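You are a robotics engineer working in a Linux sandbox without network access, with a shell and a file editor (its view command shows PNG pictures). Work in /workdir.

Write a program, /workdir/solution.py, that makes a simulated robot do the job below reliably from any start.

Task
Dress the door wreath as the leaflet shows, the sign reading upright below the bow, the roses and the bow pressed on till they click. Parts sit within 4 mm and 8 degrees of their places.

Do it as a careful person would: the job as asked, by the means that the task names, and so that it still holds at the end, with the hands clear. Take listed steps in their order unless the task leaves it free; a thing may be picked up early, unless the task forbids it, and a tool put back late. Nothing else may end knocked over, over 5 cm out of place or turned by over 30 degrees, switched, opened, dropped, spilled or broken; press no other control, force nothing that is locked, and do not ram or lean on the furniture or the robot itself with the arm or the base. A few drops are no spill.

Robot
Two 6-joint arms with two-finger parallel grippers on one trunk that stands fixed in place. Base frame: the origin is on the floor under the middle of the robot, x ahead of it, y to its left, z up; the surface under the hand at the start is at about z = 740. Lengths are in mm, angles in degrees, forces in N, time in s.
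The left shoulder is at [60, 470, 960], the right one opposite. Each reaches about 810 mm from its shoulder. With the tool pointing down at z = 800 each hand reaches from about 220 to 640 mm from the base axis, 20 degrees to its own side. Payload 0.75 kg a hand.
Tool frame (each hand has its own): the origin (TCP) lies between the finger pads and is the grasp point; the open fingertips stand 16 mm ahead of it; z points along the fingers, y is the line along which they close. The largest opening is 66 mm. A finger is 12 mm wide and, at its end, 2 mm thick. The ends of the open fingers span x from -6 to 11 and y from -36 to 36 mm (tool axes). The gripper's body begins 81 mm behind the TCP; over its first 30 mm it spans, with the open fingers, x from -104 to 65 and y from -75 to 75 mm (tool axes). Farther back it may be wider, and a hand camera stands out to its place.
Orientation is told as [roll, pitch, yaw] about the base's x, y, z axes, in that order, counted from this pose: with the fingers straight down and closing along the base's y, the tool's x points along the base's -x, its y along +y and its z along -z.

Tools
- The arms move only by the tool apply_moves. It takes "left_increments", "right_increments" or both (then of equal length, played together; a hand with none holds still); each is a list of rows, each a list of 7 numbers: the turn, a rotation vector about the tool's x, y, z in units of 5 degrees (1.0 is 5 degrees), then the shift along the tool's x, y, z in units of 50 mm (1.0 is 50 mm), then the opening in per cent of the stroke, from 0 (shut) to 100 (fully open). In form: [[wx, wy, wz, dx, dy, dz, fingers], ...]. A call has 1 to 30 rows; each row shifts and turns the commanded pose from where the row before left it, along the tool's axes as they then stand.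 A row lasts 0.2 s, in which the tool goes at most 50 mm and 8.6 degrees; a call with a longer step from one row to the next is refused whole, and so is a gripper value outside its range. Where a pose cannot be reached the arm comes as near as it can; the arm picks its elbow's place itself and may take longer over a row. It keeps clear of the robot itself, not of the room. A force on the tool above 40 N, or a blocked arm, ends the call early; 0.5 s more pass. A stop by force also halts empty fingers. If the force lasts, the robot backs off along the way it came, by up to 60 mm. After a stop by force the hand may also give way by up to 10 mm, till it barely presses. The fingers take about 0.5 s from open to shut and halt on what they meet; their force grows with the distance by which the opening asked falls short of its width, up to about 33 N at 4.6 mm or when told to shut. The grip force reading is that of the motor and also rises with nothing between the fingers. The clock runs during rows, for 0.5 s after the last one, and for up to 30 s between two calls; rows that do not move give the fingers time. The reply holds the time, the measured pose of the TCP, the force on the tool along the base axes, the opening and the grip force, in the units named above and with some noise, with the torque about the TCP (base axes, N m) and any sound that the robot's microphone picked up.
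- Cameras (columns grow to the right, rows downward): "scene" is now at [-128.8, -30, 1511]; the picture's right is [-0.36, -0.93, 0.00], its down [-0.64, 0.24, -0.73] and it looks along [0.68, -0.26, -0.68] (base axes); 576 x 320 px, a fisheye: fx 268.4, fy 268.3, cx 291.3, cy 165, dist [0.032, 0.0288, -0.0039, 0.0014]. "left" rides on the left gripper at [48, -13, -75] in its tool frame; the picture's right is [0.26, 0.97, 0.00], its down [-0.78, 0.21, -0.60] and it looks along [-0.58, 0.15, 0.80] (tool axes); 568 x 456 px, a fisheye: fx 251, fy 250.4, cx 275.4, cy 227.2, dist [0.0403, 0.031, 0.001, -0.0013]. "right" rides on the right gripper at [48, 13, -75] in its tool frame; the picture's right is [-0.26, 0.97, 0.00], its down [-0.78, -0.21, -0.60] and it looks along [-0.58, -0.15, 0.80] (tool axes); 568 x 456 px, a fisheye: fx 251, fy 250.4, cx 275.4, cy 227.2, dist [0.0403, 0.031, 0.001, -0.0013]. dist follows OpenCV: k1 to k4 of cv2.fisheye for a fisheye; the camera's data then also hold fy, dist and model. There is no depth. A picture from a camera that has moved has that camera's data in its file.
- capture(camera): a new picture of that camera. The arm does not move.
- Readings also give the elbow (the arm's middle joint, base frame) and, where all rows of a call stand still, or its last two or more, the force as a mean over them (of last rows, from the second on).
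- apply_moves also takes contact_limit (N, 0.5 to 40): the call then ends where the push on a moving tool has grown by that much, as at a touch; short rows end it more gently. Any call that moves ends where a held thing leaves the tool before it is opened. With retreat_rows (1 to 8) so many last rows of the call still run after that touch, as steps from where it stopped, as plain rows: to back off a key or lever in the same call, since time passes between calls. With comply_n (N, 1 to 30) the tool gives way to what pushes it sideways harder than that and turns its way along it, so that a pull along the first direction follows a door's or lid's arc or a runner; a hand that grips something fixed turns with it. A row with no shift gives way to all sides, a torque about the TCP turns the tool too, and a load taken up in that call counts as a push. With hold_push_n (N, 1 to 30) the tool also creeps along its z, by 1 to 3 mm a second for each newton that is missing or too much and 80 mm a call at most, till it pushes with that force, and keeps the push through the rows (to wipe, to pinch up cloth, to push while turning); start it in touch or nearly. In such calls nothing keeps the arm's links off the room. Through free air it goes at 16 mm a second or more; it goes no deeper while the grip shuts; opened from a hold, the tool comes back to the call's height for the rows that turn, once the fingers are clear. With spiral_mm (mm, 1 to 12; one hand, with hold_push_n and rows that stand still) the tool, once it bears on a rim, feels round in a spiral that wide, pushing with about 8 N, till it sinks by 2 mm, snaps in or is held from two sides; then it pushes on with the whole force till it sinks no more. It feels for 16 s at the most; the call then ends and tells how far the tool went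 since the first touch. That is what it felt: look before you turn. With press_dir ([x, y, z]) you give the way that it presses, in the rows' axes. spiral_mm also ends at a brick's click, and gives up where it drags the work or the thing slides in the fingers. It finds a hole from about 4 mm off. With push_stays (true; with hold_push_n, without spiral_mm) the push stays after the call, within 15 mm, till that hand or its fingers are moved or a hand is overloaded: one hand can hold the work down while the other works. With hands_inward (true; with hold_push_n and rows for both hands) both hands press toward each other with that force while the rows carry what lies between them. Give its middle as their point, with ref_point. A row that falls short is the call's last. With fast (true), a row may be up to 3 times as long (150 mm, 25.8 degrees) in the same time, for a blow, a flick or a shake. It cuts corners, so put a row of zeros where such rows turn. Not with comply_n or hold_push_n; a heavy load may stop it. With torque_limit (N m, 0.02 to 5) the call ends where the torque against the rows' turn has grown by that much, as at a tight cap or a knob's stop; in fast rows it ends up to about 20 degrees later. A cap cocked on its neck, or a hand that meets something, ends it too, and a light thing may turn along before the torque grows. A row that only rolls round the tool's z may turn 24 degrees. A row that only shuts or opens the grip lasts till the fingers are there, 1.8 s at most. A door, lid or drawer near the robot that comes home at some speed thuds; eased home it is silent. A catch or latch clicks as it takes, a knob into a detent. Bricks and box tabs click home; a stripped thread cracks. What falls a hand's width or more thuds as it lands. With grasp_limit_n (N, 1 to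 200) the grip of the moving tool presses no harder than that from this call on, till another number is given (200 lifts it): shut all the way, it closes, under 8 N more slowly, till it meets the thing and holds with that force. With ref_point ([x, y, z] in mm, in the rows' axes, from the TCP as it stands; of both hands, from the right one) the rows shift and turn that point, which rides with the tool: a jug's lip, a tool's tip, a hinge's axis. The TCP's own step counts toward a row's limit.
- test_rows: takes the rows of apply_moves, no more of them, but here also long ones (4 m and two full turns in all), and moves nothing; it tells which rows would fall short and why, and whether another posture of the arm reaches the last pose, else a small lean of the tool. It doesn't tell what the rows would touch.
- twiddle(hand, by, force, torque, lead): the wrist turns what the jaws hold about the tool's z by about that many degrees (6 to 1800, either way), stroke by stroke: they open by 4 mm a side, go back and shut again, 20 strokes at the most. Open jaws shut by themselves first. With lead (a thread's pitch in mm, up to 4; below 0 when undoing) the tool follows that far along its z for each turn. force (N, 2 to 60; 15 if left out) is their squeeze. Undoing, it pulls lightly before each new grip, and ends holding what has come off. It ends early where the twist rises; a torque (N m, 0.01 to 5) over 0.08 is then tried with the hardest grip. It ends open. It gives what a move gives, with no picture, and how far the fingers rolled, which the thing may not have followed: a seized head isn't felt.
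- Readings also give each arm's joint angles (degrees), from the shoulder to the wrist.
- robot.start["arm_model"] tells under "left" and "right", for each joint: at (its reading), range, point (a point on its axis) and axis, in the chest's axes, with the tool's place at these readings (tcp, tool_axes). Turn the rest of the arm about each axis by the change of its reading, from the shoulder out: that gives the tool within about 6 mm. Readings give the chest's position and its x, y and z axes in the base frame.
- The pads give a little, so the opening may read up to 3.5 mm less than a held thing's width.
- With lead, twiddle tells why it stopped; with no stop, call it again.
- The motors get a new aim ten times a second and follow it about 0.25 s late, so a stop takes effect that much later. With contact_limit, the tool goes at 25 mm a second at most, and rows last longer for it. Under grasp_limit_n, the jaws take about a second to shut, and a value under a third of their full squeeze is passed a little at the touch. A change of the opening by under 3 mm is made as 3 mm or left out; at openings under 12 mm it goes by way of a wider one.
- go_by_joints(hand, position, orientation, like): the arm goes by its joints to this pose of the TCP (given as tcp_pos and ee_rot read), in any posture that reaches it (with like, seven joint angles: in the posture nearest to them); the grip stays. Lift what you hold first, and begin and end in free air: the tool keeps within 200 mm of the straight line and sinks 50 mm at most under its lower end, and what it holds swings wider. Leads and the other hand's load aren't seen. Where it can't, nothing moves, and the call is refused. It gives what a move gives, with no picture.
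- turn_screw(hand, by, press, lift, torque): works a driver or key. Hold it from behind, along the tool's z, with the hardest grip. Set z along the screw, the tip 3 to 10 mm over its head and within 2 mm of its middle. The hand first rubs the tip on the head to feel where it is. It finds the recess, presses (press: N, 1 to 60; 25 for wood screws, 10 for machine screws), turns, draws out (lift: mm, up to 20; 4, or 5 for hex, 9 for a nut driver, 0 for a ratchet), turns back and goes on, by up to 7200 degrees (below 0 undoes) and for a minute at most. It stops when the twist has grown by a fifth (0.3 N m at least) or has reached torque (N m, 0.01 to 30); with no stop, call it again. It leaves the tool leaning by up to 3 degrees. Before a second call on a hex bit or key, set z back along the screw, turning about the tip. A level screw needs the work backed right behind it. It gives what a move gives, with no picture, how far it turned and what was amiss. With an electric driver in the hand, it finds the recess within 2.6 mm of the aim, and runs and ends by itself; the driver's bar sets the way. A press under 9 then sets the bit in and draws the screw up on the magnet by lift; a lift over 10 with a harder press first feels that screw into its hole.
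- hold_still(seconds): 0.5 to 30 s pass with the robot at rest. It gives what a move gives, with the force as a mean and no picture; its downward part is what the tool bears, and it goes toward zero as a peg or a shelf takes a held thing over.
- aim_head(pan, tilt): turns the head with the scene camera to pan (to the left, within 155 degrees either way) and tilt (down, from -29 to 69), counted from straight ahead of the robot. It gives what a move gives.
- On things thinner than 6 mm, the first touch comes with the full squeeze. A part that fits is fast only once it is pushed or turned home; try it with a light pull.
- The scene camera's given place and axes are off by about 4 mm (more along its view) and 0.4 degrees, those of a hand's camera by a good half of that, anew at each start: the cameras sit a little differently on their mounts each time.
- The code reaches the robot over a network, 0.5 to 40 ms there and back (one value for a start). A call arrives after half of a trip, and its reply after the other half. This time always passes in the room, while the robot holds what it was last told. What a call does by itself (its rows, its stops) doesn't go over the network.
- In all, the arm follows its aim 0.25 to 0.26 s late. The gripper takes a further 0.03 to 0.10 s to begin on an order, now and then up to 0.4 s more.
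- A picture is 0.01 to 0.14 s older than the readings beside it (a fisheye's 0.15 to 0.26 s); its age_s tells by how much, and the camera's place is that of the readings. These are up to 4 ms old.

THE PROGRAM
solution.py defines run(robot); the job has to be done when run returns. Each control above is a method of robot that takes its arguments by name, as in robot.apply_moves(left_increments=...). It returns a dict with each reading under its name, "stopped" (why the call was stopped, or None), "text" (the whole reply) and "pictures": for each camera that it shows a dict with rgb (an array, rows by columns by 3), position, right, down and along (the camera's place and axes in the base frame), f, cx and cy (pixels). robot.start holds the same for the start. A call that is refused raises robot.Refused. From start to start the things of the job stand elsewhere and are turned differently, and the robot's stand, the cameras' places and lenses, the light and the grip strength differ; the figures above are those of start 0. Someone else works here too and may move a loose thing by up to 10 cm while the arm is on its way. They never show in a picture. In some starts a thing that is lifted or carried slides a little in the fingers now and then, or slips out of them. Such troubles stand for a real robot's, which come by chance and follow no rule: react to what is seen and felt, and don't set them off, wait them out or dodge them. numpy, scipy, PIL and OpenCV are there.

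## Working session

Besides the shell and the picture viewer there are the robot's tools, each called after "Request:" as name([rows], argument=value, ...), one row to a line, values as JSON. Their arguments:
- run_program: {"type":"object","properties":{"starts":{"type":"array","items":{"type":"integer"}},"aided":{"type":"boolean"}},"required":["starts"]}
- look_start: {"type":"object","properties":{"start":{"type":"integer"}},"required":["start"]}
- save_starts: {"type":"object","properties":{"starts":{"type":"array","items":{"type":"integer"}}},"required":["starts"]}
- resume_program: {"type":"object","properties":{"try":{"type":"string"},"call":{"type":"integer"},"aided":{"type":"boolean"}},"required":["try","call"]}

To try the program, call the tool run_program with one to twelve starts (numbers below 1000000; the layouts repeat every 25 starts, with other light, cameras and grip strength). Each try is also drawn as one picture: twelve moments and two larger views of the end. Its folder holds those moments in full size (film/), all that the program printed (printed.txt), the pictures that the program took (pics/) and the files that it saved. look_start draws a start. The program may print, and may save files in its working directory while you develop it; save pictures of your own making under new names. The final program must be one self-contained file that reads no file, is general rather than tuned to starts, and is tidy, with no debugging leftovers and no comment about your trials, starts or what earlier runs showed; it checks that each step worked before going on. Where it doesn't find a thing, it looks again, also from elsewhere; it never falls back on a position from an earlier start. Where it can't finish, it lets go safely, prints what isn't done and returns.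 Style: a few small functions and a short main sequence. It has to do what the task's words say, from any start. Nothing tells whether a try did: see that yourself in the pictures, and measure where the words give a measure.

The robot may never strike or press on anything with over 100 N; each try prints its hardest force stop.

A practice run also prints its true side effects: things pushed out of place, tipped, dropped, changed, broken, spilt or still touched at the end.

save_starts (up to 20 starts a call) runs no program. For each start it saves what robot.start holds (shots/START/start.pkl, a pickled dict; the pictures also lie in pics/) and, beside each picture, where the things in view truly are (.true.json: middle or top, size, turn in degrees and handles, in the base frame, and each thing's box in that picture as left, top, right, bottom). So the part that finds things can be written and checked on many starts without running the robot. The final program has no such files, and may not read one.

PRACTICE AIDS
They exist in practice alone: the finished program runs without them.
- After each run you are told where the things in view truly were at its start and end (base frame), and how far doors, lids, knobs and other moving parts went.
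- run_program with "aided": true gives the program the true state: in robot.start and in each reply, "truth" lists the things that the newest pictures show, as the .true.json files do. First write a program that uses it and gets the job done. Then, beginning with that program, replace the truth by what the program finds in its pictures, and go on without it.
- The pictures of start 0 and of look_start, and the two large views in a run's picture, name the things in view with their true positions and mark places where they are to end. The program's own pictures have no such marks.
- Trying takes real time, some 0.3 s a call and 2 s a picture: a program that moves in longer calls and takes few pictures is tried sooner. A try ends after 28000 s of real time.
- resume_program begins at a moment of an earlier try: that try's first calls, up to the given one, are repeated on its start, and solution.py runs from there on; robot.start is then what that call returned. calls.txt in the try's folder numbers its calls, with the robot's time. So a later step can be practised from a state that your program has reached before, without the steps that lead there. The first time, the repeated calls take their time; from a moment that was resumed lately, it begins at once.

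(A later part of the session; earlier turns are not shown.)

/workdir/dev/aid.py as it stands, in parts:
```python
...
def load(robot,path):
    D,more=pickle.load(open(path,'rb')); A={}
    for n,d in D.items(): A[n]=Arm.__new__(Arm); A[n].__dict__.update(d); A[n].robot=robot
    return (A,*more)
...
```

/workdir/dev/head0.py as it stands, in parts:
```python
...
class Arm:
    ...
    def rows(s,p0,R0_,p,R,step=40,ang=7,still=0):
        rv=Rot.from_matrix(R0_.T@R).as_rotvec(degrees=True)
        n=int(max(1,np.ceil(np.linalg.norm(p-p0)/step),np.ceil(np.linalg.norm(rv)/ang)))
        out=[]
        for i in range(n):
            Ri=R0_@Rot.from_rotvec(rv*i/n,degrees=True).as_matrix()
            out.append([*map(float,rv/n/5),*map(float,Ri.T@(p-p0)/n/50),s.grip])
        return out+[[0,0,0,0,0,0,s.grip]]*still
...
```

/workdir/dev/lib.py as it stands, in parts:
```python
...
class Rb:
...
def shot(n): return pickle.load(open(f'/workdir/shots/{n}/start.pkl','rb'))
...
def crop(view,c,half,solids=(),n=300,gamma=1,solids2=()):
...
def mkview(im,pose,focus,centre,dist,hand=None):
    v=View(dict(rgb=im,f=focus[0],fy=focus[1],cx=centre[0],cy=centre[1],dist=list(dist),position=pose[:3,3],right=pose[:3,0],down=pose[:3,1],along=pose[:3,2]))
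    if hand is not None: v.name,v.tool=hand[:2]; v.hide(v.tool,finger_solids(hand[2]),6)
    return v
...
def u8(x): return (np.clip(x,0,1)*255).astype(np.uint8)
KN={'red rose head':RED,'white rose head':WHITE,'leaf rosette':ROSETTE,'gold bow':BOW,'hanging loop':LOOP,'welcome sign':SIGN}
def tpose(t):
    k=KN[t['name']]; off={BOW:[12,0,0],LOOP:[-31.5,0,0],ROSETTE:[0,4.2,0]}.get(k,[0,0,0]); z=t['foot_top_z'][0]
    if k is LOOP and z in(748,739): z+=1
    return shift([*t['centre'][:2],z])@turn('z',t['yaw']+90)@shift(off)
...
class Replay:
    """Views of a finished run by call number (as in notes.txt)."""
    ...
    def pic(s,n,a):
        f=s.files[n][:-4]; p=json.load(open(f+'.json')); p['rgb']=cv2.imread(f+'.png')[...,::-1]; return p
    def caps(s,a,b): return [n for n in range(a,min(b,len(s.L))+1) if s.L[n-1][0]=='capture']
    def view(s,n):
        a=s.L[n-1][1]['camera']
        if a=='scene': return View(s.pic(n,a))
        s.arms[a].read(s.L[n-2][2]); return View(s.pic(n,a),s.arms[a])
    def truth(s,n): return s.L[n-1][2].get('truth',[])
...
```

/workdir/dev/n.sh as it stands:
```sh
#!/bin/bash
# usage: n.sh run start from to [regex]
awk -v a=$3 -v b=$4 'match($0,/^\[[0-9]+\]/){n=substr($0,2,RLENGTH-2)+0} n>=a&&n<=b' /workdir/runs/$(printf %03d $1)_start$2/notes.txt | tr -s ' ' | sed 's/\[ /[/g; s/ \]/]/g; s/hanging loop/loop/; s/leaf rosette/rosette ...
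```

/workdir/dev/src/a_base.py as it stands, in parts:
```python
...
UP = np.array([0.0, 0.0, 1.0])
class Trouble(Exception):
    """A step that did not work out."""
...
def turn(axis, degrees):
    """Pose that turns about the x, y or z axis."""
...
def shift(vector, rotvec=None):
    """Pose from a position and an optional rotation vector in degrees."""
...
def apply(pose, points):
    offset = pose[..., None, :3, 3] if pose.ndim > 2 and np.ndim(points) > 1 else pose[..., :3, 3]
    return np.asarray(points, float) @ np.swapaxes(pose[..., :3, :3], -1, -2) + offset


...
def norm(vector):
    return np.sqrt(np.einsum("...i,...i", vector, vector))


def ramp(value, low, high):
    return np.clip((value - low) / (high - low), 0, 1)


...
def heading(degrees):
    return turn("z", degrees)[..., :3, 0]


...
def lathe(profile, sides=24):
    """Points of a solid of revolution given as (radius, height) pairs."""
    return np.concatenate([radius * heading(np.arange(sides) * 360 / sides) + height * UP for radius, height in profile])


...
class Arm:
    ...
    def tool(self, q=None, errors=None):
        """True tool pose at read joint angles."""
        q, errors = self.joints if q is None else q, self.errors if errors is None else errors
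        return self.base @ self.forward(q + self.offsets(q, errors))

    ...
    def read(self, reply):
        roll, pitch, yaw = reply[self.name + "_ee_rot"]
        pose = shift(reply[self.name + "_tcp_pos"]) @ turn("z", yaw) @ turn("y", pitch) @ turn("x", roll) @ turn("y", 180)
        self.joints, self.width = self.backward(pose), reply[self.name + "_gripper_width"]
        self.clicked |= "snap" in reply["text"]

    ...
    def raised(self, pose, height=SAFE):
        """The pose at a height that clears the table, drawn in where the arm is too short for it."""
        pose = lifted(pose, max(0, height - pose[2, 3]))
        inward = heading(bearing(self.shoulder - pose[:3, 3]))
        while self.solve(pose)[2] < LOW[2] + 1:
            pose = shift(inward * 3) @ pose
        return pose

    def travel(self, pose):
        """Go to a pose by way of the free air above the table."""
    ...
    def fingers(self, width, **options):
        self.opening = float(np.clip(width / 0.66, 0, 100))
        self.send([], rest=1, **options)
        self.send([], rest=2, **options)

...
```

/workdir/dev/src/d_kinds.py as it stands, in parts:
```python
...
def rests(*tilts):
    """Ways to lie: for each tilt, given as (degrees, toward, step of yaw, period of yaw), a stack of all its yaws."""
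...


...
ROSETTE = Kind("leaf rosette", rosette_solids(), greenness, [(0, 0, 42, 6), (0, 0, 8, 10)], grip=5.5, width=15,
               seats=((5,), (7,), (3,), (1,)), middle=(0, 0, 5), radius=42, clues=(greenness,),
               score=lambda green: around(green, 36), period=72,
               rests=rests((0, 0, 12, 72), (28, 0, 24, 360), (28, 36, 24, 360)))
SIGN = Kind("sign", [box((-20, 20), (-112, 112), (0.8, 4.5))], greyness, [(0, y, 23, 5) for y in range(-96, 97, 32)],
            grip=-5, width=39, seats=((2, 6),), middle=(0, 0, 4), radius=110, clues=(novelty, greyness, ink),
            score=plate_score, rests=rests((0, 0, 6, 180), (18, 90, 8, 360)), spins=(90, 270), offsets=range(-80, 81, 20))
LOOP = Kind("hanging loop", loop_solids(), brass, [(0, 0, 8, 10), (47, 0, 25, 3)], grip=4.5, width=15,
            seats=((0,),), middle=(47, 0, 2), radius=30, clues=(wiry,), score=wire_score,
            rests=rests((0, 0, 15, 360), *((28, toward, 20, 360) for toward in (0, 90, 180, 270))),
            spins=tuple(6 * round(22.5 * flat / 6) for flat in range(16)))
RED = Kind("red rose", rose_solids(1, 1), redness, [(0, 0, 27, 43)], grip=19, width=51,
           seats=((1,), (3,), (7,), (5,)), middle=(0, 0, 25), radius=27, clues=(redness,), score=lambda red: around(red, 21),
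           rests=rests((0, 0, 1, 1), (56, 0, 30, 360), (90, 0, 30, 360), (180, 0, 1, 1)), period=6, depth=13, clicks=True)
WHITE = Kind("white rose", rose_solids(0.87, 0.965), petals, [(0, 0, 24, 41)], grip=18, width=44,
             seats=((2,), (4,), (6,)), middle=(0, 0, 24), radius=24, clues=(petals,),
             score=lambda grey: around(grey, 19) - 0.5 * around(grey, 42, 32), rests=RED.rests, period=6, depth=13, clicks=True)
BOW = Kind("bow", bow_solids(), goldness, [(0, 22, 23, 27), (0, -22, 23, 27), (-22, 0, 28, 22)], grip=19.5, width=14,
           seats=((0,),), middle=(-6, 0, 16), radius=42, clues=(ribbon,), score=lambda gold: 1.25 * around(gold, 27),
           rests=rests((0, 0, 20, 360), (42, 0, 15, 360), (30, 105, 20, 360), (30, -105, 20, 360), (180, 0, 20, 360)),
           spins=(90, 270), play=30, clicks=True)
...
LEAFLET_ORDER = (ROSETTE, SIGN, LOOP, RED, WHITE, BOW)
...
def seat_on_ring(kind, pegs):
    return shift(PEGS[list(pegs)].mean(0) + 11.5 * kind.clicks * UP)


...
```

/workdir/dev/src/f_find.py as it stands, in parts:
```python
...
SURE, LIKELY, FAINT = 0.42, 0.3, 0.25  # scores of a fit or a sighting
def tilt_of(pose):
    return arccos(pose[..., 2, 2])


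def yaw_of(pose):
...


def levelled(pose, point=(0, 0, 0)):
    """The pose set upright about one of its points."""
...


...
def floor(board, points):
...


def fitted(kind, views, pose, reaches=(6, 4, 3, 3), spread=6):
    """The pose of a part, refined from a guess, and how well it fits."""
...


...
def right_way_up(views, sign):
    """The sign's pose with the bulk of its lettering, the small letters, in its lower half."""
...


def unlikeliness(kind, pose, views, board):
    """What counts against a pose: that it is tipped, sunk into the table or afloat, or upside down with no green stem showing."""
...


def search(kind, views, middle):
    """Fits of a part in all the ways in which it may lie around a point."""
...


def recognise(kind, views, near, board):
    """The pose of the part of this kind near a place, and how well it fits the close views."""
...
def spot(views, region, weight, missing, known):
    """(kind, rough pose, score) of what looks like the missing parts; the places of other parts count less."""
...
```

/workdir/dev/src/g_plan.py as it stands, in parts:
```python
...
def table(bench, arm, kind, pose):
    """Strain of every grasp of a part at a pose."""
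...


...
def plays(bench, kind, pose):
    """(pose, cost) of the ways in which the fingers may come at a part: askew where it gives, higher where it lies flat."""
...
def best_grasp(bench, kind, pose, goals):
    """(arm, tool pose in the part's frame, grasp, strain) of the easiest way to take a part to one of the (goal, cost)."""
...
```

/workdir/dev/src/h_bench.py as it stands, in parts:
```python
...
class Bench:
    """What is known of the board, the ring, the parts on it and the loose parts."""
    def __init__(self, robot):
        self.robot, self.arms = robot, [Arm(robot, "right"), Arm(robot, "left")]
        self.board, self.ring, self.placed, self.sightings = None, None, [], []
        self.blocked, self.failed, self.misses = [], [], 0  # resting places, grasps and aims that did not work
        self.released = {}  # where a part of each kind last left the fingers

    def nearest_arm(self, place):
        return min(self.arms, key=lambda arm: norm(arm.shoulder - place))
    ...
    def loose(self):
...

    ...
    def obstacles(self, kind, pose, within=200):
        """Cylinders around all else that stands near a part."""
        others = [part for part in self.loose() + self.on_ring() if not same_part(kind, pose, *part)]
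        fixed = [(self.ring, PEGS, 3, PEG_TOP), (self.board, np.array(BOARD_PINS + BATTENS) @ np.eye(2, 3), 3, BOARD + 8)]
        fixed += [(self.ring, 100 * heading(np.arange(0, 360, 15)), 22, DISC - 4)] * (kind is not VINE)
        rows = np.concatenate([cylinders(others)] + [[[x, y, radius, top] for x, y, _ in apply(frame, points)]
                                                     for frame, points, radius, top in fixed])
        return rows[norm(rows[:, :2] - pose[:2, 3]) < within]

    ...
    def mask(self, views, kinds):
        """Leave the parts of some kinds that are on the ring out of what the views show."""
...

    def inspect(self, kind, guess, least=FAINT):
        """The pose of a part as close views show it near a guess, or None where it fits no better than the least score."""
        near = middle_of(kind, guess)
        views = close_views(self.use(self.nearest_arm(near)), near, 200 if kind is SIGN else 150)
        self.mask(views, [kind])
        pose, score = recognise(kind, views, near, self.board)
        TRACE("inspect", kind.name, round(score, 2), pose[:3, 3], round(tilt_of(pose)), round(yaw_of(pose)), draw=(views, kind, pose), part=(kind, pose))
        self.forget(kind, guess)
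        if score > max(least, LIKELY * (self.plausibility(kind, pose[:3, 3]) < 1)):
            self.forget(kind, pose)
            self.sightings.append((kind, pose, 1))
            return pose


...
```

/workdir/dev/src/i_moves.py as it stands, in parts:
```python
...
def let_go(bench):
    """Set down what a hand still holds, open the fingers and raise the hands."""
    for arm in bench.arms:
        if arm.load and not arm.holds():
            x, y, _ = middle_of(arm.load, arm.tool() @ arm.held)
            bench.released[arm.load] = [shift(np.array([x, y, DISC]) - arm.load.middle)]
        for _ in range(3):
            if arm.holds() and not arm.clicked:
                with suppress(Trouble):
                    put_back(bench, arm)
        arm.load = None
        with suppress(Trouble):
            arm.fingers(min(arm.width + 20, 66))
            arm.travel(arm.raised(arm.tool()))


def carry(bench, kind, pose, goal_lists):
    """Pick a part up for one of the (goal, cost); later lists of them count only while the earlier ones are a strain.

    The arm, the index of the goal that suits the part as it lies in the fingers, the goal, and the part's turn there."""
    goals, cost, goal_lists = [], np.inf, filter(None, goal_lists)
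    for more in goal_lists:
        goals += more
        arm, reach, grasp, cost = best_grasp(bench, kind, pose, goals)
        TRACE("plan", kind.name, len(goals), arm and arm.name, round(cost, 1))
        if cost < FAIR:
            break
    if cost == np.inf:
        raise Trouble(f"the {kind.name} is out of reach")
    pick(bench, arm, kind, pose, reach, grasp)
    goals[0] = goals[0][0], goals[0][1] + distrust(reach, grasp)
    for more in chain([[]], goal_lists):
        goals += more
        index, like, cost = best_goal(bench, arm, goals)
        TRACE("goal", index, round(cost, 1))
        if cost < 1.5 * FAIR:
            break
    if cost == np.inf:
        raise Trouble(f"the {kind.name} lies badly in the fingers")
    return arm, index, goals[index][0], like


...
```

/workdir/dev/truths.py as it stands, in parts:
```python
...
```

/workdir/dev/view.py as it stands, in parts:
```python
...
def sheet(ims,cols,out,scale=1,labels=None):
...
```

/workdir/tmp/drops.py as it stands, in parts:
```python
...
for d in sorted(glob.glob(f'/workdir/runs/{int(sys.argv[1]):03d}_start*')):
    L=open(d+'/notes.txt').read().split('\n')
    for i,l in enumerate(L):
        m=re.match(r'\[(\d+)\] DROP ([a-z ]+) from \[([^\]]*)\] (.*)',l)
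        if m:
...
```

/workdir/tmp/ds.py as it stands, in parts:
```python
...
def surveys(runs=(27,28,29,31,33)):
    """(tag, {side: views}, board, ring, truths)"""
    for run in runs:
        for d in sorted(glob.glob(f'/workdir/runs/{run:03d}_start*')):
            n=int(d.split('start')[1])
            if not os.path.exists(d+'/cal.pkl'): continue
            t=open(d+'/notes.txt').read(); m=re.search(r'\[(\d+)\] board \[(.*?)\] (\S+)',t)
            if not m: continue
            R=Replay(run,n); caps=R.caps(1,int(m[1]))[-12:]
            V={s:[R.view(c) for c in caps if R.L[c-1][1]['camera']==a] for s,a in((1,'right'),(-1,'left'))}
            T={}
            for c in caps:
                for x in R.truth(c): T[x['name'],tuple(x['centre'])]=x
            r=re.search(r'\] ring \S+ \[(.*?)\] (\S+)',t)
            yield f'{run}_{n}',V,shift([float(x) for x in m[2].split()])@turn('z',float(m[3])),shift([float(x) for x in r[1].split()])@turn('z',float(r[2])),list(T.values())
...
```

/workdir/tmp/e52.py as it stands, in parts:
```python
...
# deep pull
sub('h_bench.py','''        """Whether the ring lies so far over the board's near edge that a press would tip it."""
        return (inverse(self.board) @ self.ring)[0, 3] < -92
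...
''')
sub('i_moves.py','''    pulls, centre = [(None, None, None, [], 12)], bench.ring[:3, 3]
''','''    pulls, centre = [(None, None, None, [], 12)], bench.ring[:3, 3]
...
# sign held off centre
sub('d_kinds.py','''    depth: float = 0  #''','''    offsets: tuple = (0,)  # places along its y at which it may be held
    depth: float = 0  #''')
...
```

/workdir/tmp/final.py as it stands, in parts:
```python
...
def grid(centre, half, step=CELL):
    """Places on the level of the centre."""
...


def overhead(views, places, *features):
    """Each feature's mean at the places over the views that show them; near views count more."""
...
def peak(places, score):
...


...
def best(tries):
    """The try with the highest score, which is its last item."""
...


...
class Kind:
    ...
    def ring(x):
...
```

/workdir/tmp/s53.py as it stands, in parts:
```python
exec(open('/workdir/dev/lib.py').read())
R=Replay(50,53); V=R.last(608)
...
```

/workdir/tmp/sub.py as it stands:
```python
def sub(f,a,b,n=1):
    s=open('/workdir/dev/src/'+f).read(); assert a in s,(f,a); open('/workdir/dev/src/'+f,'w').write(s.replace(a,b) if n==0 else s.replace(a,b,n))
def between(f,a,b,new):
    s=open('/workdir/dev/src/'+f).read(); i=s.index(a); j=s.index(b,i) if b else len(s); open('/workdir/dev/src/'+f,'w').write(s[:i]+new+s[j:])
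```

```bash
cd /workdir; for a in "82 743 840" "83 816 912" "85 1406 1500" "91 859 985" "96 837 941" "78 841 970" "81 2468 2541"; do set -- $a; echo "== $1"; W=150 dev/n.sh 51 $1 $2 $3 'inspect|plan|last|grab|TROUBLE'; done; for a in "82 1864 2173" "85 2352 2482"; do set -- $a; echo "== $1"; W=150 dev/n.sh 51 $1 $2 $3 'inspect|plan|last|grab|TROUBLE'; done
```

```text
== 82
[743] TROUBLE dropped the loop
[762] inspect loop 0.05 [536.8 17.2 776.4] 24 -4 parterr [-2.8 7.8 32.4] T 23 yaw -7 #95
[838] TROUBLE no loose loop is in sight
== 83
[816] TROUBLE dropped the loop
[835] inspect loop 0.05 [526.4 40.5 770.9] 19 -11 parterr [2.4 16 24.9] T 25 yaw -21 #106
[911] TROUBLE no loose loop is in sight
== 85
[1406] TROUBLE dropped the loop
[1425] inspect loop 0.08 [628.8 -25.9 743.6] 21 -148 parterr [84.2 19.9 -1.4] T 21 yaw -144 #188
[1500] TROUBLE no loose loop is in sight
== 91
[859] TROUBLE dropped the loop
[879] inspect loop 0.1 [462 48.4 777.3] 28 12 parterr [-3.4 10 35.3] T 28 yaw -2 #115
[932] inspect loop 0.17 [462.1 48.5 777.8] 28 12 parterr [-3.3 10.1 35.8] T 28 yaw -2 #120
[985] inspect loop 0.2 [461.9 48.6 777.8] 28 12 parterr [-3.5 10.2 35.8] T 28 yaw -2 #125
[985] TROUBLE no loose loop is in sight
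== 96
[837] TROUBLE dropped the loop
[854] inspect loop 0.0 [563.4 35.6 774.9] 22 5 parterr [5.7 -7.1 29.9] T 23 yaw -1 #110
[941] inspect loop 0.2 [564.4 36.1 774.5] 23 5 parterr [6.8 -6.6 29.5] T 23 yaw -1 #117
[941] TROUBLE no loose loop is in sight
== 78
[841] TROUBLE dropped the loop
[858] inspect loop 0.29 [561.5 -13.6 743.4] 2 9 parterr [2.9 -6.9 -4.6] T 1 yaw 4 #104
[908] inspect loop 0.45 [627.3 36.4 747.4] 2 -116 parterr [68.7 43.2 -0.6] T 1 yaw -121 #109
[908] plan loop 1 None inf
[908] plan loop 73 left 15.9
[908] plan loop 145 left 15.8
[915] last look loop 0.27 [-3.3 -0.5 0.4] parterr [65.3 42.7 -0.1] T 1 yaw -119 #110
[929] grab loop 0.0 [0.1 -0.1 -0.1] [40 64.3 50.5 -27.6 23.7 39.1]
[929] TROUBLE the fingers did not close on the loop as they should
[968] inspect loop 0.48 [559.7 -12.7 751.1] 3 7 parterr [1.1 -6 3.1] T 1 yaw 2 #114
[968] plan loop 1 None inf
[968] plan loop 73 None inf
[968] plan loop 145 None inf
[968] TROUBLE the loop is out of reach
== 81
[2468] TROUBLE dropped the loop
[2489] inspect loop 0.23 [505.6 2.8 751.2] 2 22 parterr [-1.2 1.6 3.2] T 1 yaw 0 #358
[2541] inspect loop 0.41 [505 4.1 751.8] 2 21 parterr [-1.8 2.9 3.8] T 1 yaw -1 #363
[2541] plan loop 1 None inf
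[2541] plan loop 73 None inf
[2541] plan loop 145 None inf
[2541] TROUBLE the loop is out of reach
== 82
[1864] TROUBLE dropped the white rose
[1884] inspect white rose 0.22 [425 -76.7 757.4] 0 -3 parterr [-2 0.3 -30.6] T 0 yaw -2 #229
[1936] inspect white rose 0.16 [372.2 201.4 768] 92 88 parterr [-61.8 78.4 -19] T 0 yaw 2 #234
[1947] inspect white rose 0.26 [767.4 -93.2 750.7] 0 5 parterr [340.4 -16.2 -37.3] T 0 yaw 0 #237
[1998] inspect white rose 0.17 [357 236.7 751.9] 52 -18 parterr [-77 113.7 -35.1] T 0 yaw -2 #242
[2009] inspect white rose 0.29 [799.1 -87 773] 89 -178 parterr [372.1 -10 -15] T 0 yaw -3 #245
[2024] inspect white rose 0.16 [397.9 355 759.8] 81 -158 parterr [-36.1 232 -27.2] T 0 yaw 2 #248
[2036] inspect white rose 0.13 [682.7 -22.6 745.4] 0 0 parterr [255.7 54.4 -42.6] T 0 yaw 1 #251
[2049] inspect white rose 0.12 [723.9 -383.6 744.4] 0 -1 parterr [296.9 -306.6 -43.6] T 0 yaw 0 #254
[2049] TROUBLE no loose white rose is in sight
[2106] inspect white rose 0.17 [372.3 200.2 766.3] 93 87 parterr [-61.7 77.2 -20.7] T 0 yaw 1 #259
[2117] inspect white rose 0.29 [766.5 -93.7 751.8] 0 -10 parterr [339.5 -16.7 -36.2] T 0 yaw 3 #262
[2126] inspect white rose 0.15 [680.2 -21.8 747.9] 0 0 parterr [253.2 55.2 -40.1] T 0 yaw 1 #265
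[2173] inspect white rose 0.31 [768.1 -93.4 750.1] 0 3 parterr [341.1 -16.4 -37.9] T 0 yaw -2 #270
[2173] plan white rose 1 None inf
[2173] plan white rose 7 None inf
[2173] plan white rose 13 None inf
[2173] TROUBLE the white rose is out of reach
== 85
[2352] TROUBLE dropped the white rose
[2392] inspect white rose 0.27 [428.4 -124.8 758.5] 0 -5 parterr [8.4 0.2 -29.5] T 0 yaw 1 #303
[2408] inspect white rose 0.25 [458.6 39.3 752.7] 0 -2 parterr [15.6 -34.7 -34.3] T 0 yaw 1 #306
[2461] inspect white rose 0.26 [441.8 39.7 778.7] 87 64 parterr [-1.2 -34.3 -8.3] T 0 yaw 1 #311
[2472] inspect white rose 0.25 [760.7 135 748.7] 0 -1 parterr [317.7 61 -38.3] T 0 yaw 2 #314
[2482] inspect white rose 0.39 [809.8 -160.8 747.3] 0 1 parterr [389.8 -35.8 -40.7] T 0 yaw 1 #317
[2482] plan white rose 1 None inf
[2482] plan white rose 7 None inf
[2482] plan white rose 13 None inf
[2482] TROUBLE the white rose is out of reach
```

```bash
cd /workdir; cat > tmp/dd.py <<'E'
exec(open('/workdir/dev/lib.py').read())
import re
NAME={'rosette':ROSETTE,'sign':SIGN,'loop':LOOP,'red rose':RED,'white rose':WHITE,'bow':BOW}
KK={k.name:k for k in LEAFLET_ORDER}
def cases(run):
  OUT=[]
  for d in sorted(glob.glob(f'/workdir/runs/{run:03d}_start*')):
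    st=int(d.split('start')[1]); R=Replay(run,st); L=open(d+'/notes.txt').read().split('\n'); ring=None; drop=None
    for l in L:
        m=re.match(r'\[(\d+)\] board \[([^\]]*)\] ([-\d.]+)',l)
        if m: board=shift(np.array(m[2].split(),float))@turn('z',float(m[3]))
        m=re.match(r'\[(\d+)\] ring ([\d.]+) \[([^\]]*)\] ([-\d.]+) .*ringerr \[([^\]]*)\]',l)
        if m and float(m[2])>.4: ring=shift(np.array(m[3].split(),float))@turn('z',float(m[4])); err=np.r_[np.array(m[5].split(),float),0]
        m=re.match(r'\[(\d+)\] DROP ([a-z ]+) from \[([^\]]*)\]',l)
        if m: drop=(KK[m[2]],int(m[1]),apply(ring,np.array(m[3].split(),float)))
        m=re.match(r'\[(\d+)\] inspect ([a-z ]+) ([-\d.]+) ',l)
        if m and drop and KK[m[2]] is drop[0]:
            c=int(m[1]); k=drop[0]; caps=R.caps(c-25,c)[-3:]; V=[]; T={}
            for q in caps:
                v=R.view(q); a=R.L[q-1][1]['camera']; V.append((R.pic(q,a)['rgb'].copy(),v.pose,v.focus,v.centre,v.dist,(a,v.tool,R.arms[a].width)))
            for q in [drop[1]]+caps:
                for t in R.truth(q):
                    if t['name'] in KN and not any(u['name']==t['name'] and norm(np.subtract(u['centre'],t['centre']))<8 for u in T.values()): T[len(T)]=t
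            T=list(T.values())
            for t in T: t['centre']=np.array(t['centre'])+err
            placed=[];loose=[]
            for t in T:
                kk=KN[t['name']]; P=tpose(t); hit=[p for p in kk.seats if norm((P-ring@seat_on_ring(kk,p))[:3,3])<7 and t['tilt']<12]
                if hit and not (kk is k and norm((t['centre']-drop[2])[:2])<25): placed.append((kk.name,hit[0]))
                else: loose.append(t)
            mine=[t for t in loose if KN[t['name']] is k]
            if mine:
                t=min(mine,key=lambda t:norm((t['centre']-drop[2])[:2]))
                OUT.append(dict(st=st,call=c,kind=k.name,V=V,t=t,ring=ring,board=board,placed=placed,at=drop[2],score=float(m[3]),cal={a:(x.errors,x.base,x.mount) for a,x in R.arms.items()}))
            drop=None
  return OUT
O=cases(int(sys.argv[1])); pickle.dump(O,open(f'tmp/D{sys.argv[1]}.pkl','wb')); print(len(O))
E
python3 tmp/dd.py 51
cat > tmp/d2.py <<'E'
exec(open('/workdir/dev/lib.py').read())
KK={k.name:k for k in LEAFLET_ORDER}
S0=Rb(shot(0))
def mkbench(o):
    b=Bench(S0); b.board,b.ring=o['board'],o['ring']; b.placed=[(KK[n],p) for n,p in o['placed']]
    for a in b.arms: a.errors,a.base,a.mount=o['cal'][a.name]
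    return b
O=pickle.load(open('tmp/D51.pkl','rb'))
E
cat > tmp/d3.py <<'E'
exec(open('tmp/d2.py').read())
ims=[];lab=[]
for o in O:
    r=norm((o['t']['centre']-o['ring'][:3,3])[:2])
    if o['kind'] in sys.argv[1] and r<175:
        V=[mkview(*p) for p in o['V']]
        for v in V[::2]: ims.append(crop(v,o['t']['centre'],75,[],200)); lab.append(f"{o['st']} {o['kind'][:3]} {o['score']} T{o['t']['tilt']}")
sheet(ims,8,'tmp/a.png',1,lab)
E
python3 tmp/d3.py "hanging loop,red rose,white rose"
```

```text
62
```

View /workdir/tmp/a.png

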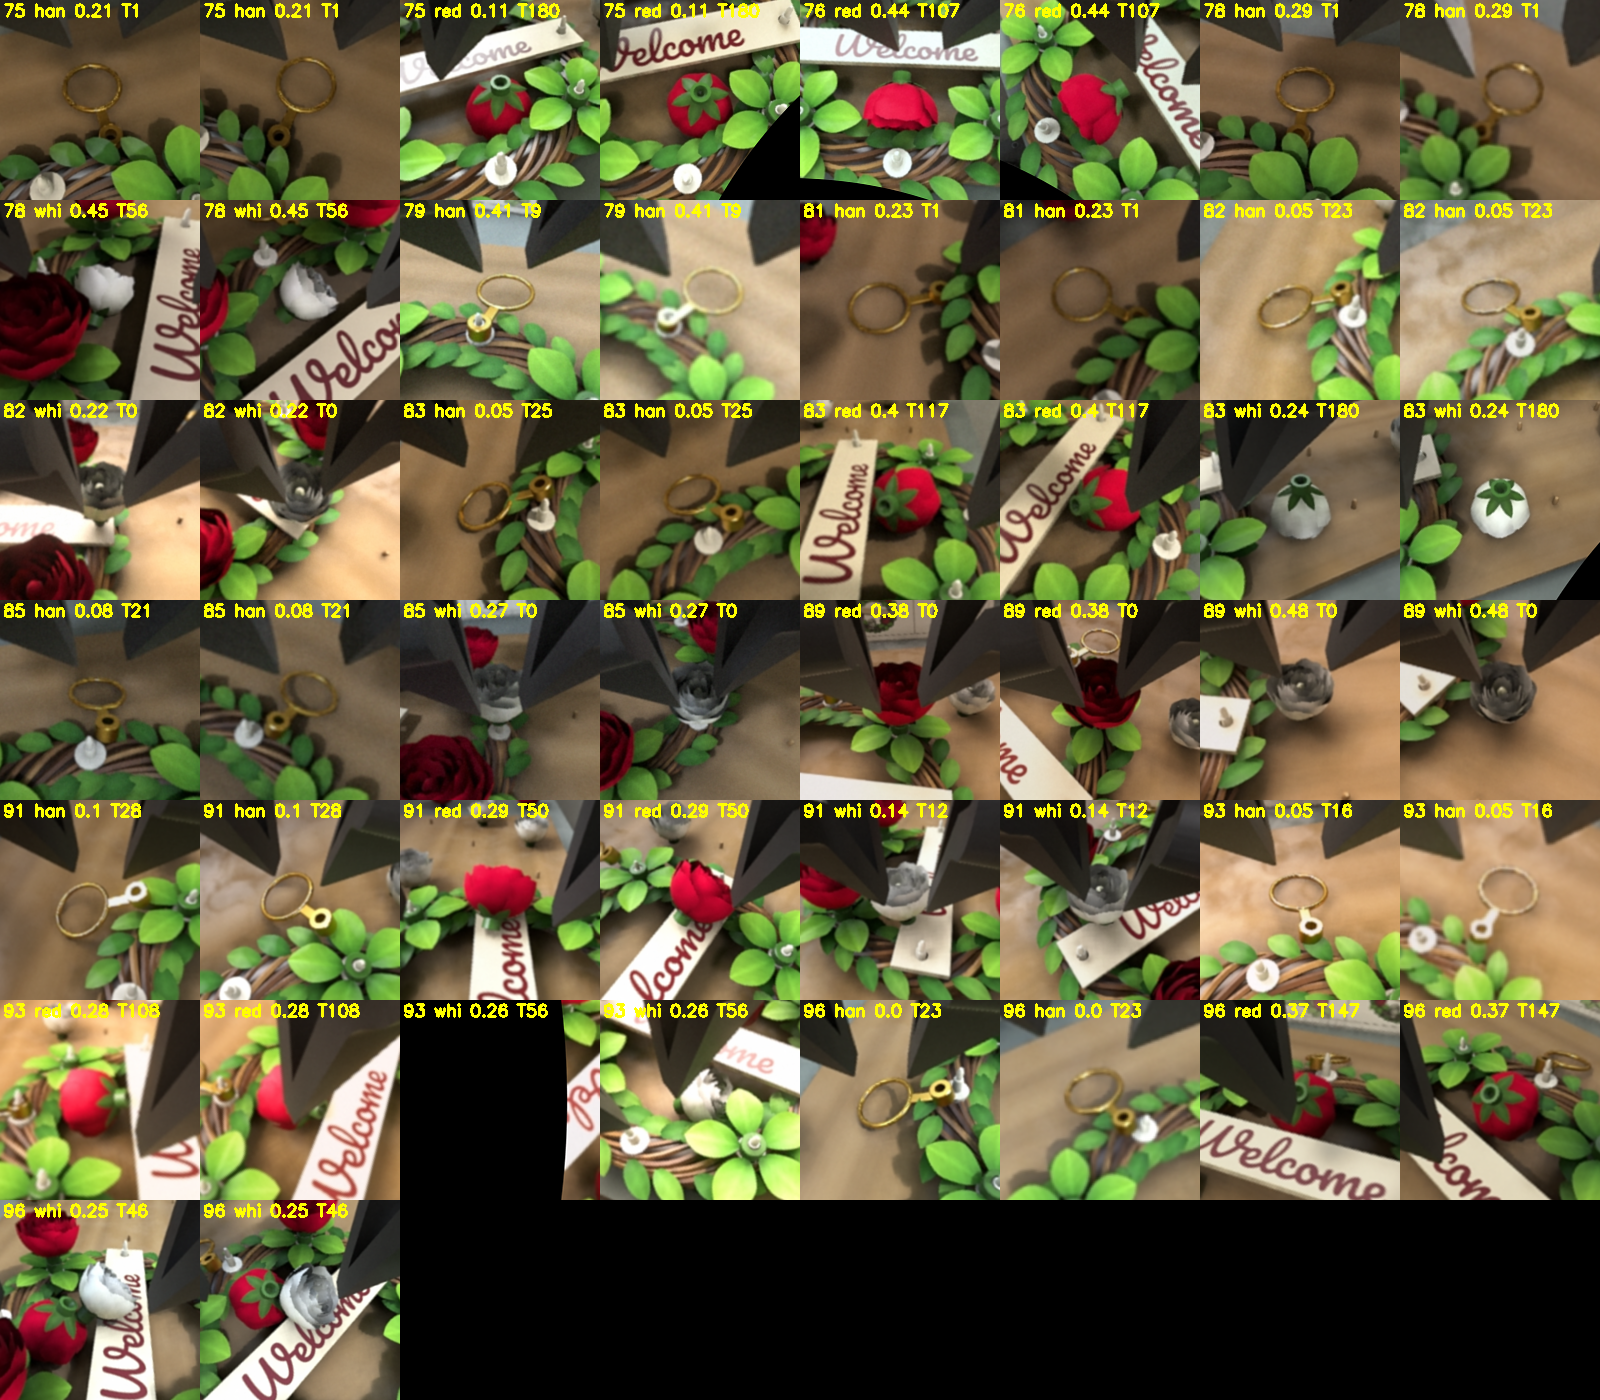

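```bash
cd /workdir; cp -r dev/src old/src_051; cat > tmp/e53.py <<'E'
exec(open('/workdir/tmp/sub.py').read())
between('f_find.py','def unlikeliness(','def search(','''def unlikeliness(kind, pose, views, board, heap):
    """What counts against a pose: that it is tipped, sunk into the table or afloat, or upside down with no green stem showing."""
    points = apply(pose, np.concatenate(kind.solids))
    stem = overhead(views, apply(pose, lathe([(5, 1)], 8))[None], greenness).mean() if tilt_of(pose) > 120 else 0.4
    afloat = abs((points[:, 2] - floor(board, points)).min() - heap / 2) - heap / 2
    return 0.03 * (tilt_of(pose) > 25) + 0.15 * ramp(afloat, 8, 23) + 0.2 * (0.4 - stem)


''')
between('f_find.py','def recognise(','def spot(','''def recognise(kind, views, near, board, heap=0):
    """The pose of the part of this kind near a place, and how well it fits the close views; it may lie on things heap mm high."""
    near = np.array([*near[:2], floor(board, near) + kind.middle[2]])
    levels = [grid(near + rise * UP, 2 * kind.radius + 30) for rise in np.arange(-9, 26 + heap, 6)]
    middle, clue = best(peak(places, kind.score(*overhead(views, places, *kind.clues)) - ramp(norm((places - near)[..., :2]), 20, 120))
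                        for places in levels)
    tries = []
    for nudge in (0, *(14 * heading(np.array([180, 270, 90, 0])) + 8 * UP)):
        tries += search(kind, views, middle + nudge)
        pose, score = max(tries, key=lambda found: found[1] - unlikeliness(kind, found[0], views, board, heap))
        if score > SURE:
            break
    if kind.clicks and tilt_of(pose) < (15 if kind is BOW else 30):
        pose, score = fitted(kind, views, levelled(pose, kind.middle))
    TRACE("recognise", score, clue, only=False)
    return right_way_up(views, pose) if kind is SIGN else pose, min(score - unlikeliness(kind, pose, views, board, heap), clue)


''')
E
python3 tmp/e53.py
cat > tmp/d4.py <<'E'
exec(open('tmp/d2.py').read())
ims=[];lab=[];Z={}
def TRACE(*a,**k):
    if a[0]=='recognise': Z['s']=np.round(a[1:],2)
for o in O:
    r=norm((o['t']['centre']-o['ring'][:3,3])[:2]); k=KK[o['kind']]
    if o['kind'] in sys.argv[1] and r<190:
        V=[mkview(*p) for p in o['V']]; b=mkbench(o); b.mask(V,[k])
        Q,s=recognise(k,V,o['at']+(heading(yaw_of(b.ring))*42 if k is LOOP else 0),b.board,40)
        pts=apply(Q,np.concatenate(k.solids)); e=(pts.min(0)+pts.max(0))/2-o['t']['centre']
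        print(o['st'],k.name,'old',o['score'],'new',round(s,2),Z['s'],'err',e.round(),'tilt',round(tilt_of(Q)),o['t']['tilt'],'BAD' if norm(e)>12 or abs(tilt_of(Q)-o['t']['tilt'])>12 else '',flush=True)
        ims.append(crop(V[-1],o['t']['centre'],125 if k is SIGN else 65,[apply(Q,s) for s in k.solids],200)); lab.append(f"{o['st']} {s:.2f}")
        pickle.dump(Q,open(f'tmp/Q_{o["st"]}_{k.name[:3]}.pkl','wb'))
sheet(ims,8,sys.argv[2],1,lab)
E
(python3 tmp/d4.py "hanging loop,leaf rosette,bow" tmp/a.png > tmp/o1 2>&1 &  python3 tmp/d4.py "red rose,white rose,sign" tmp/b.png > tmp/o2 2>&1; wait); sort -k2,3 tmp/o1 tmp/o2
```

```text
75 bow old 0.36 new 0.31 [0.31 0.8 ] err [ 4. -1. -2.] tilt 22 37 BAD
89 bow old 0.42 new 0.43 [0.43 0.84] err [ 8. -6. -1.] tilt 25 29 
93 bow old 0.21 new 0.22 [0.22 0.51] err [-41.  10.  29.] tilt 0 179 BAD
75 hanging loop old 0.21 new 0.47 [0.47 1.26] err [0. 1. 1.] tilt 3 1 
78 hanging loop old 0.29 new 0.42 [0.42 1.03] err [ 2. -1. -6.] tilt 2 1 
79 hanging loop old 0.41 new 0.47 [0.47 0.65] err [ 1. -3. -0.] tilt 10 9 
81 hanging loop old 0.23 new 0.42 [0.42 1.26] err [1. 6. 1.] tilt 2 1 
82 hanging loop old 0.05 new 0.15 [0.51 0.15] err [-3.  1.  0.] tilt 24 23 
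83 hanging loop old 0.05 new 0.15 [0.42 0.15] err [-1.  0.  1.] tilt 24 25 
85 hanging loop old 0.08 new 0.31 [0.4  0.31] err [ 27.   3. -12.] tilt 22 21 BAD
91 hanging loop old 0.1 new 0.21 [0.52 0.21] err [-0.  4. -1.] tilt 28 28 
93 hanging loop old 0.05 new 0.4 [0.57 0.4 ] err [-3. -1.  2.] tilt 18 16 
96 hanging loop old 0.0 new 0.31 [0.48 0.31] err [-1. -1.  1.] tilt 22 23 
75 leaf rosette old 0.48 new 0.48 [0.51 0.84] err [-7.  6.  0.] tilt 27 27 
76 leaf rosette old 0.56 new 0.56 [0.56 0.82] err [ 4.  4. -1.] tilt 1 0 
78 leaf rosette old 0.34 new 0.49 [0.49 0.86] err [-2.  1.  1.] tilt 0 0 
81 leaf rosette old 0.3 new 0.45 [0.45 0.87] err [-0.  0. -1.] tilt 0 0 
82 leaf rosette old 0.46 new 0.46 [0.49 0.81] err [ 1.  2. -1.] tilt 35 35 
83 leaf rosette old 0.55 new 0.55 [0.55 0.79] err [ 7. -3. -0.] tilt 0 0 
85 leaf rosette old 0.31 new 0.4 [0.43 0.79] err [-6. -1.  0.] tilt 28 29 
89 leaf rosette old 0.62 new 0.62 [0.62 0.8 ] err [-4. -2. -2.] tilt 15 15 
91 leaf rosette old 0.34 new 0.49 [0.49 0.83] err [ 4.  3. -1.] tilt 1 0 
93 leaf rosette old 0.41 new 0.41 [0.44 0.74] err [-5. -3. -3.] tilt 28 28 
96 leaf rosette old 0.57 new 0.57 [0.57 0.81] err [0. 6. 0.] tilt 0 0 
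75 red rose old 0.11 new 0.09 [0.44 0.09] err [ 0. -0. -3.] tilt 167 180 BAD
76 red rose old 0.44 new 0.44 [0.47 0.65] err [-1. -2. -4.] tilt 108 107 
82 red rose old 0.01 new 0.01 [0.17 0.01] err [27. 93. 46.] tilt 179 51 BAD
83 red rose old 0.4 new 0.4 [0.43 0.43] err [-4. -9.  1.] tilt 80 117 BAD
89 red rose old 0.38 new 0.52 [0.52 0.89] err [ 1. -0. -1.] tilt 0 0 
91 red rose old 0.29 new 0.44 [0.47 0.89] err [-0. -4.  7.] tilt 51 50 
93 red rose old 0.28 new 0.27 [0.4  0.27] err [ 5. -4.  4.] tilt 65 108 BAD
96 red rose old 0.37 new 0.37 [0.44 0.37] err [ 1. -3. -6.] tilt 98 147 BAD
75 sign old 0.61 new 0.66 [0.76 0.66] err [-1.  0.  0.] tilt 7 8 
76 sign old 0.69 new 0.68 [0.73 0.68] err [-4.  0. -0.] tilt 10 10 
78 sign old 0.56 new 0.56 [0.74 0.56] err [ 0. -0. -0.] tilt 16 16 
79 sign old 0.7 new 0.69 [0.69 0.75] err [0. 1. 1.] tilt 12 12 
82 sign old 0.55 new 0.55 [0.68 0.55] err [ 1. -0.  2.] tilt 10 10 
83 sign old 0.53 new 0.54 [0.72 0.54] err [ 0. -0. -1.] tilt 7 7 
85 sign old 0.3 new 0.33 [0.7  0.33] err [-1.  1. -1.] tilt 40 42 
89 sign old 0.68 new 0.68 [0.68 0.76] err [-2.  1.  0.] tilt 18 19 
91 sign old 0.57 new 0.58 [0.74 0.58] err [-0. -1.  2.] tilt 8 10 
93 sign old 0.57 new 0.72 [0.72 0.73] err [-0.  1.  2.] tilt 2 0 
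96 sign old 0.63 new 0.63 [0.75 0.63] err [1. 1. 0.] tilt 21 22 
75 white rose old 0.27 new 0.28 [0.28 0.37] err [-6. 84.  7.] tilt 0 160 BAD
78 white rose old 0.45 new 0.44 [0.47 0.45] err [-1. -4.  7.] tilt 57 56 
79 white rose old 0.5 new 0.5 [0.53 0.7 ] err [-5. -3.  5.] tilt 50 55 
82 white rose old 0.22 new 0.16 [0.26 0.46] err [-2. -5. 19.] tilt 0 0 BAD
83 white rose old 0.24 new 0.24 [0.28 0.24] err [-5. 80. 10.] tilt 0 180 BAD
85 white rose old 0.27 new 0.36 [0.36 0.75] err [-3. -0.  3.] tilt 0 0 
89 white rose old 0.48 new 0.48 [0.48 0.66] err [ 1. -1.  2.] tilt 0 0 
91 white rose old 0.14 new 0.29 [0.32 0.68] err [ 1. -2.  7.] tilt 58 12 BAD
93 white rose old 0.26 new 0.37 [0.4  0.43] err [ 6.  4. -3.] tilt 80 56 BAD
96 white rose old 0.25 new 0.39 [0.42 0.51] err [-5. -6.  4.] tilt 46 46 
```

```bash
cd /workdir; cat > tmp/e54.py <<'E'
exec(open('/workdir/tmp/sub.py').read())
sub('f_find.py','''    return right_way_up(views, pose) if kind is SIGN else pose, min(score - unlikeliness(kind, pose, views, board, heap), clue)
''','''    score = min(score - unlikeliness(kind, pose, views, board, heap), clue + 0.3 * ramp(tilt_of(pose), 10, 20))
    return right_way_up(views, pose) if kind is SIGN else pose, score
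''')
sub('f_find.py','if tilt_of(pose) > 120 else 0.4','if tilt_of(pose) > 75 else 0.4')
sub('f_find.py','or upside down with no green stem showing','or overturned with no green stem showing')
sub('d_kinds.py','rests((0, 0, 1, 1), (56, 0, 30, 360), (90, 0, 30, 360), (180, 0, 1, 1)), period=6, depth=13, clicks=True)',
 'rests((0, 0, 1, 1), *((tilt, 0, 30, 360) for tilt in (56, 90, 130)), (180, 0, 1, 1)),\n           period=6, depth=13, clicks=True)')
sub('h_bench.py','''        pose, score = recognise(kind, views, near, self.board)
''','''        pose, score = recognise(kind, views, near, self.board, 40 * (norm((near - self.ring[:3, 3])[:2]) < 150))
''')
sub('h_bench.py','''        self.released = {}  # where a part of each kind last left the fingers
''','''        self.released = {}  # where a part of each kind last left the fingers
        self.leeway = 0  # mm by which the fingers may brush against other things
''')
sub('h_bench.py','''        return rows[norm(rows[:, :2] - pose[:2, 3]) < within]''','''        return rows[norm(rows[:, :2] - pose[:2, 3]) < within] - [0, 0, self.leeway, 0]''')
sub('i_moves.py','''    if cost == np.inf:
        raise Trouble(f"the {kind.name} is out of reach")
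''','''    if cost == np.inf:
        daring = copy(bench)
        daring.leeway = 12
        arm, reach, grasp, cost = best_grasp(daring, kind, pose, goals or [(pose, 0)])
        TRACE("plan daring", kind.name, len(goals), arm and arm.name, round(cost, 1))
    if cost == np.inf:
        raise Trouble(f"the {kind.name} is out of reach")
''')
sub('i_moves.py','''            arm.fingers(min(arm.width + 20, 66))
            arm.travel(arm.raised(arm.tool()))
''','''            if arm.opening * 0.66 < arm.width - 2:
                arm.fingers(arm.width + 8)
            arm.travel(arm.raised(arm.tool()))
            arm.fingers(66)
''')
sub('i_moves.py','"""Set down what a hand still holds, open the fingers and raise the hands."""','"""Set down what a hand still holds; ease the fingers, raise the hands, and only then open them wide."""')
E
python3 tmp/e54.py
(python3 tmp/d4.py "hanging loop,white rose" tmp/a.png > tmp/o1 2>&1 &  python3 tmp/d4.py "red rose" tmp/b.png > tmp/o2 2>&1; wait); sort -k2,3 tmp/o1 tmp/o2
cat > tmp/d5.py <<'E'
exec(open('tmp/d2.py').read())
for o in O:
    r=norm((o['t']['centre']-o['ring'][:3,3])[:2]); k=KK[o['kind']]
    if o['kind'] in sys.argv[1] and r<170:
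        b=mkbench(o); Q=pickle.load(open(f'tmp/Q_{o["st"]}_{k.name[:3]}.pkl','rb')); out=[]
        for b.leeway in (0,6,12,18):
            c=[(table(b,a,k,aim)+e) for a in b.arms for aim,e in plays(b,k,Q)]; i=np.argmin([x.min() for x in c]); out.append(round(float(c[i].min()),1))
        print(o['st'],k.name,'tilt',round(tilt_of(Q)),out,flush=True)
E
python3 tmp/d5.py "hanging loop,white rose,red rose,leaf rosette,sign" | sort -k2,3
```

```text
75 hanging loop old 0.21 new 0.47 [0.47 1.26] err [0. 1. 1.] tilt 3 1 
78 hanging loop old 0.29 new 0.42 [0.42 1.03] err [ 2. -1. -6.] tilt 2 1 
79 hanging loop old 0.41 new 0.47 [0.47 0.65] err [ 1. -3. -0.] tilt 10 9 
81 hanging loop old 0.23 new 0.42 [0.42 1.26] err [1. 6. 1.] tilt 2 1 
82 hanging loop old 0.05 new 0.45 [0.51 0.15] err [-3.  1.  0.] tilt 24 23 
83 hanging loop old 0.05 new 0.42 [0.42 0.15] err [-1.  0.  1.] tilt 24 25 
85 hanging loop old 0.08 new 0.4 [0.4  0.31] err [ 27.   3. -12.] tilt 22 21 BAD
91 hanging loop old 0.1 new 0.49 [0.52 0.21] err [-0.  4. -1.] tilt 28 28 
93 hanging loop old 0.05 new 0.57 [0.57 0.4 ] err [-3. -1.  2.] tilt 18 16 
96 hanging loop old 0.0 new 0.48 [0.48 0.31] err [-1. -1.  1.] tilt 22 23 
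75 red rose old 0.11 new 0.39 [0.44 0.09] err [ 0. -0. -3.] tilt 167 180 BAD
76 red rose old 0.44 new 0.56 [0.48 0.65] err [-2. -2. -4.] tilt 109 107 
82 red rose old 0.01 new 0.18 [0.13 0.01] err [ 36. 116.  55.] tilt 129 51 BAD
83 red rose old 0.4 new 0.5 [0.43 0.43] err [-3. -3. -5.] tilt 123 117 
89 red rose old 0.38 new 0.52 [0.52 0.89] err [ 1. -0. -1.] tilt 0 0 
91 red rose old 0.29 new 0.44 [0.47 0.89] err [-0. -4.  7.] tilt 51 50 
93 red rose old 0.28 new 0.37 [0.4  0.27] err [ 5. -4.  4.] tilt 65 108 BAD
96 red rose old 0.37 new 0.53 [0.48 0.37] err [ 4. -1. -3.] tilt 144 147 
75 white rose old 0.27 new 0.37 [0.3  0.37] err [-4. 95.  7.] tilt 135 160 BAD
78 white rose old 0.45 new 0.44 [0.47 0.45] err [-1. -4.  7.] tilt 57 56 
79 white rose old 0.5 new 0.5 [0.53 0.7 ] err [-5. -3.  5.] tilt 50 55 
82 white rose old 0.22 new 0.16 [0.26 0.46] err [-2. -5. 19.] tilt 0 0 BAD
83 white rose old 0.24 new 0.34 [0.27 0.24] err [-24.  87.  16.] tilt 87 180 BAD
85 white rose old 0.27 new 0.36 [0.36 0.75] err [-3. -0.  3.] tilt 0 0 
89 white rose old 0.48 new 0.48 [0.48 0.66] err [ 1. -1.  2.] tilt 0 0 
91 white rose old 0.14 new 0.29 [0.32 0.68] err [ 1. -2.  7.] tilt 58 12 BAD
93 white rose old 0.26 new 0.34 [0.37 0.43] err [ 5.  3. -0.] tilt 60 56 
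96 white rose old 0.25 new 0.39 [0.42 0.51] err [-5. -6.  4.] tilt 46 46 
75 hanging loop tilt 3 [5.2, 3.1, 2.2, 1.6]
78 hanging loop tilt 2 [inf, 12.7, 9.2, 6.2]
79 hanging loop tilt 10 [1.9, 1.9, 1.9, 1.6]
81 hanging loop tilt 2 [inf, 17.0, 5.6, 3.2]
82 hanging loop tilt 24 [3.3, 2.6, 1.7, 1.4]
83 hanging loop tilt 24 [2.7, 2.1, 1.4, 1.1]
85 hanging loop tilt 22 [inf, inf, inf, inf]
91 hanging loop tilt 28 [2.7, 1.9, 1.9, 0.8]
93 hanging loop tilt 18 [1.7, 1.3, 1.0, 0.6]
96 hanging loop tilt 22 [3.2, 3.0, 1.4, 1.2]
75 leaf rosette tilt 27 [2.2, 1.2, 0.7, 0.5]
76 leaf rosette tilt 1 [1.2, 1.1, 1.1, 1.1]
78 leaf rosette tilt 0 [1.3, 1.3, 1.3, 1.2]
81 leaf rosette tilt 0 [1.4, 1.4, 1.4, 1.0]
82 leaf rosette tilt 35 [1.6, 1.3, 1.0, 0.8]
83 leaf rosette tilt 0 [0.9, 0.9, 0.9, 0.9]
85 leaf rosette tilt 28 [0.7, 0.5, 0.3, 0.3]
89 leaf rosette tilt 15 [0.5, 0.5, 0.5, 0.5]
91 leaf rosette tilt 1 [1.6, 1.6, 1.6, 1.5]
93 leaf rosette tilt 28 [1.7, 1.7, 1.2, 0.8]
96 leaf rosette tilt 0 [1.0, 0.9, 0.9, 0.9]
75 red rose tilt 167 [inf, inf, inf, 7.5]
76 red rose tilt 109 [inf, 8.9, 5.0, 3.4]
83 red rose tilt 123 [inf, inf, 7.6, 3.8]
89 red rose tilt 0 [0.2, 0.2, 0.2, 0.2]
91 red rose tilt 51 [0.8, 0.8, 0.8, 0.5]
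93 red rose tilt 65 [9.4, 4.7, 2.5, 2.1]
96 red rose tilt 144 [inf, inf, inf, 12.0]
75 sign tilt 7 [0.5, 0.4, 0.4, 0.4]
76 sign tilt 10 [0.6, 0.5, 0.5, 0.5]
78 sign tilt 16 [3.0, 1.1, 0.8, 0.8]
79 sign tilt 12 [inf, inf, inf, 9.2]
83 sign tilt 7 [0.7, 0.4, 0.4, 0.4]
85 sign tilt 40 [inf, inf, inf, inf]
89 sign tilt 18 [3.7, 2.3, 2.1, 1.8]
91 sign tilt 8 [0.5, 0.5, 0.4, 0.4]
93 sign tilt 2 [0.4, 0.4, 0.4, 0.4]
96 sign tilt 21 [1.4, 1.2, 0.9, 0.8]
78 white rose tilt 57 [inf, inf, 6.4, 2.8]
82 white rose tilt 0 [0.3, 0.2, 0.2, 0.2]
83 white rose tilt 87 [inf, 8.3, 3.5, 1.6]
85 white rose tilt 0 [0.3, 0.3, 0.2, 0.2]
89 white rose tilt 0 [0.4, 0.3, 0.3, 0.3]
91 white rose tilt 58 [7.9, 3.9, 2.5, 1.8]
93 white rose tilt 60 [inf, inf, inf, 5.9]
96 white rose tilt 46 [2.1, 1.7, 1.4, 1.3]
```

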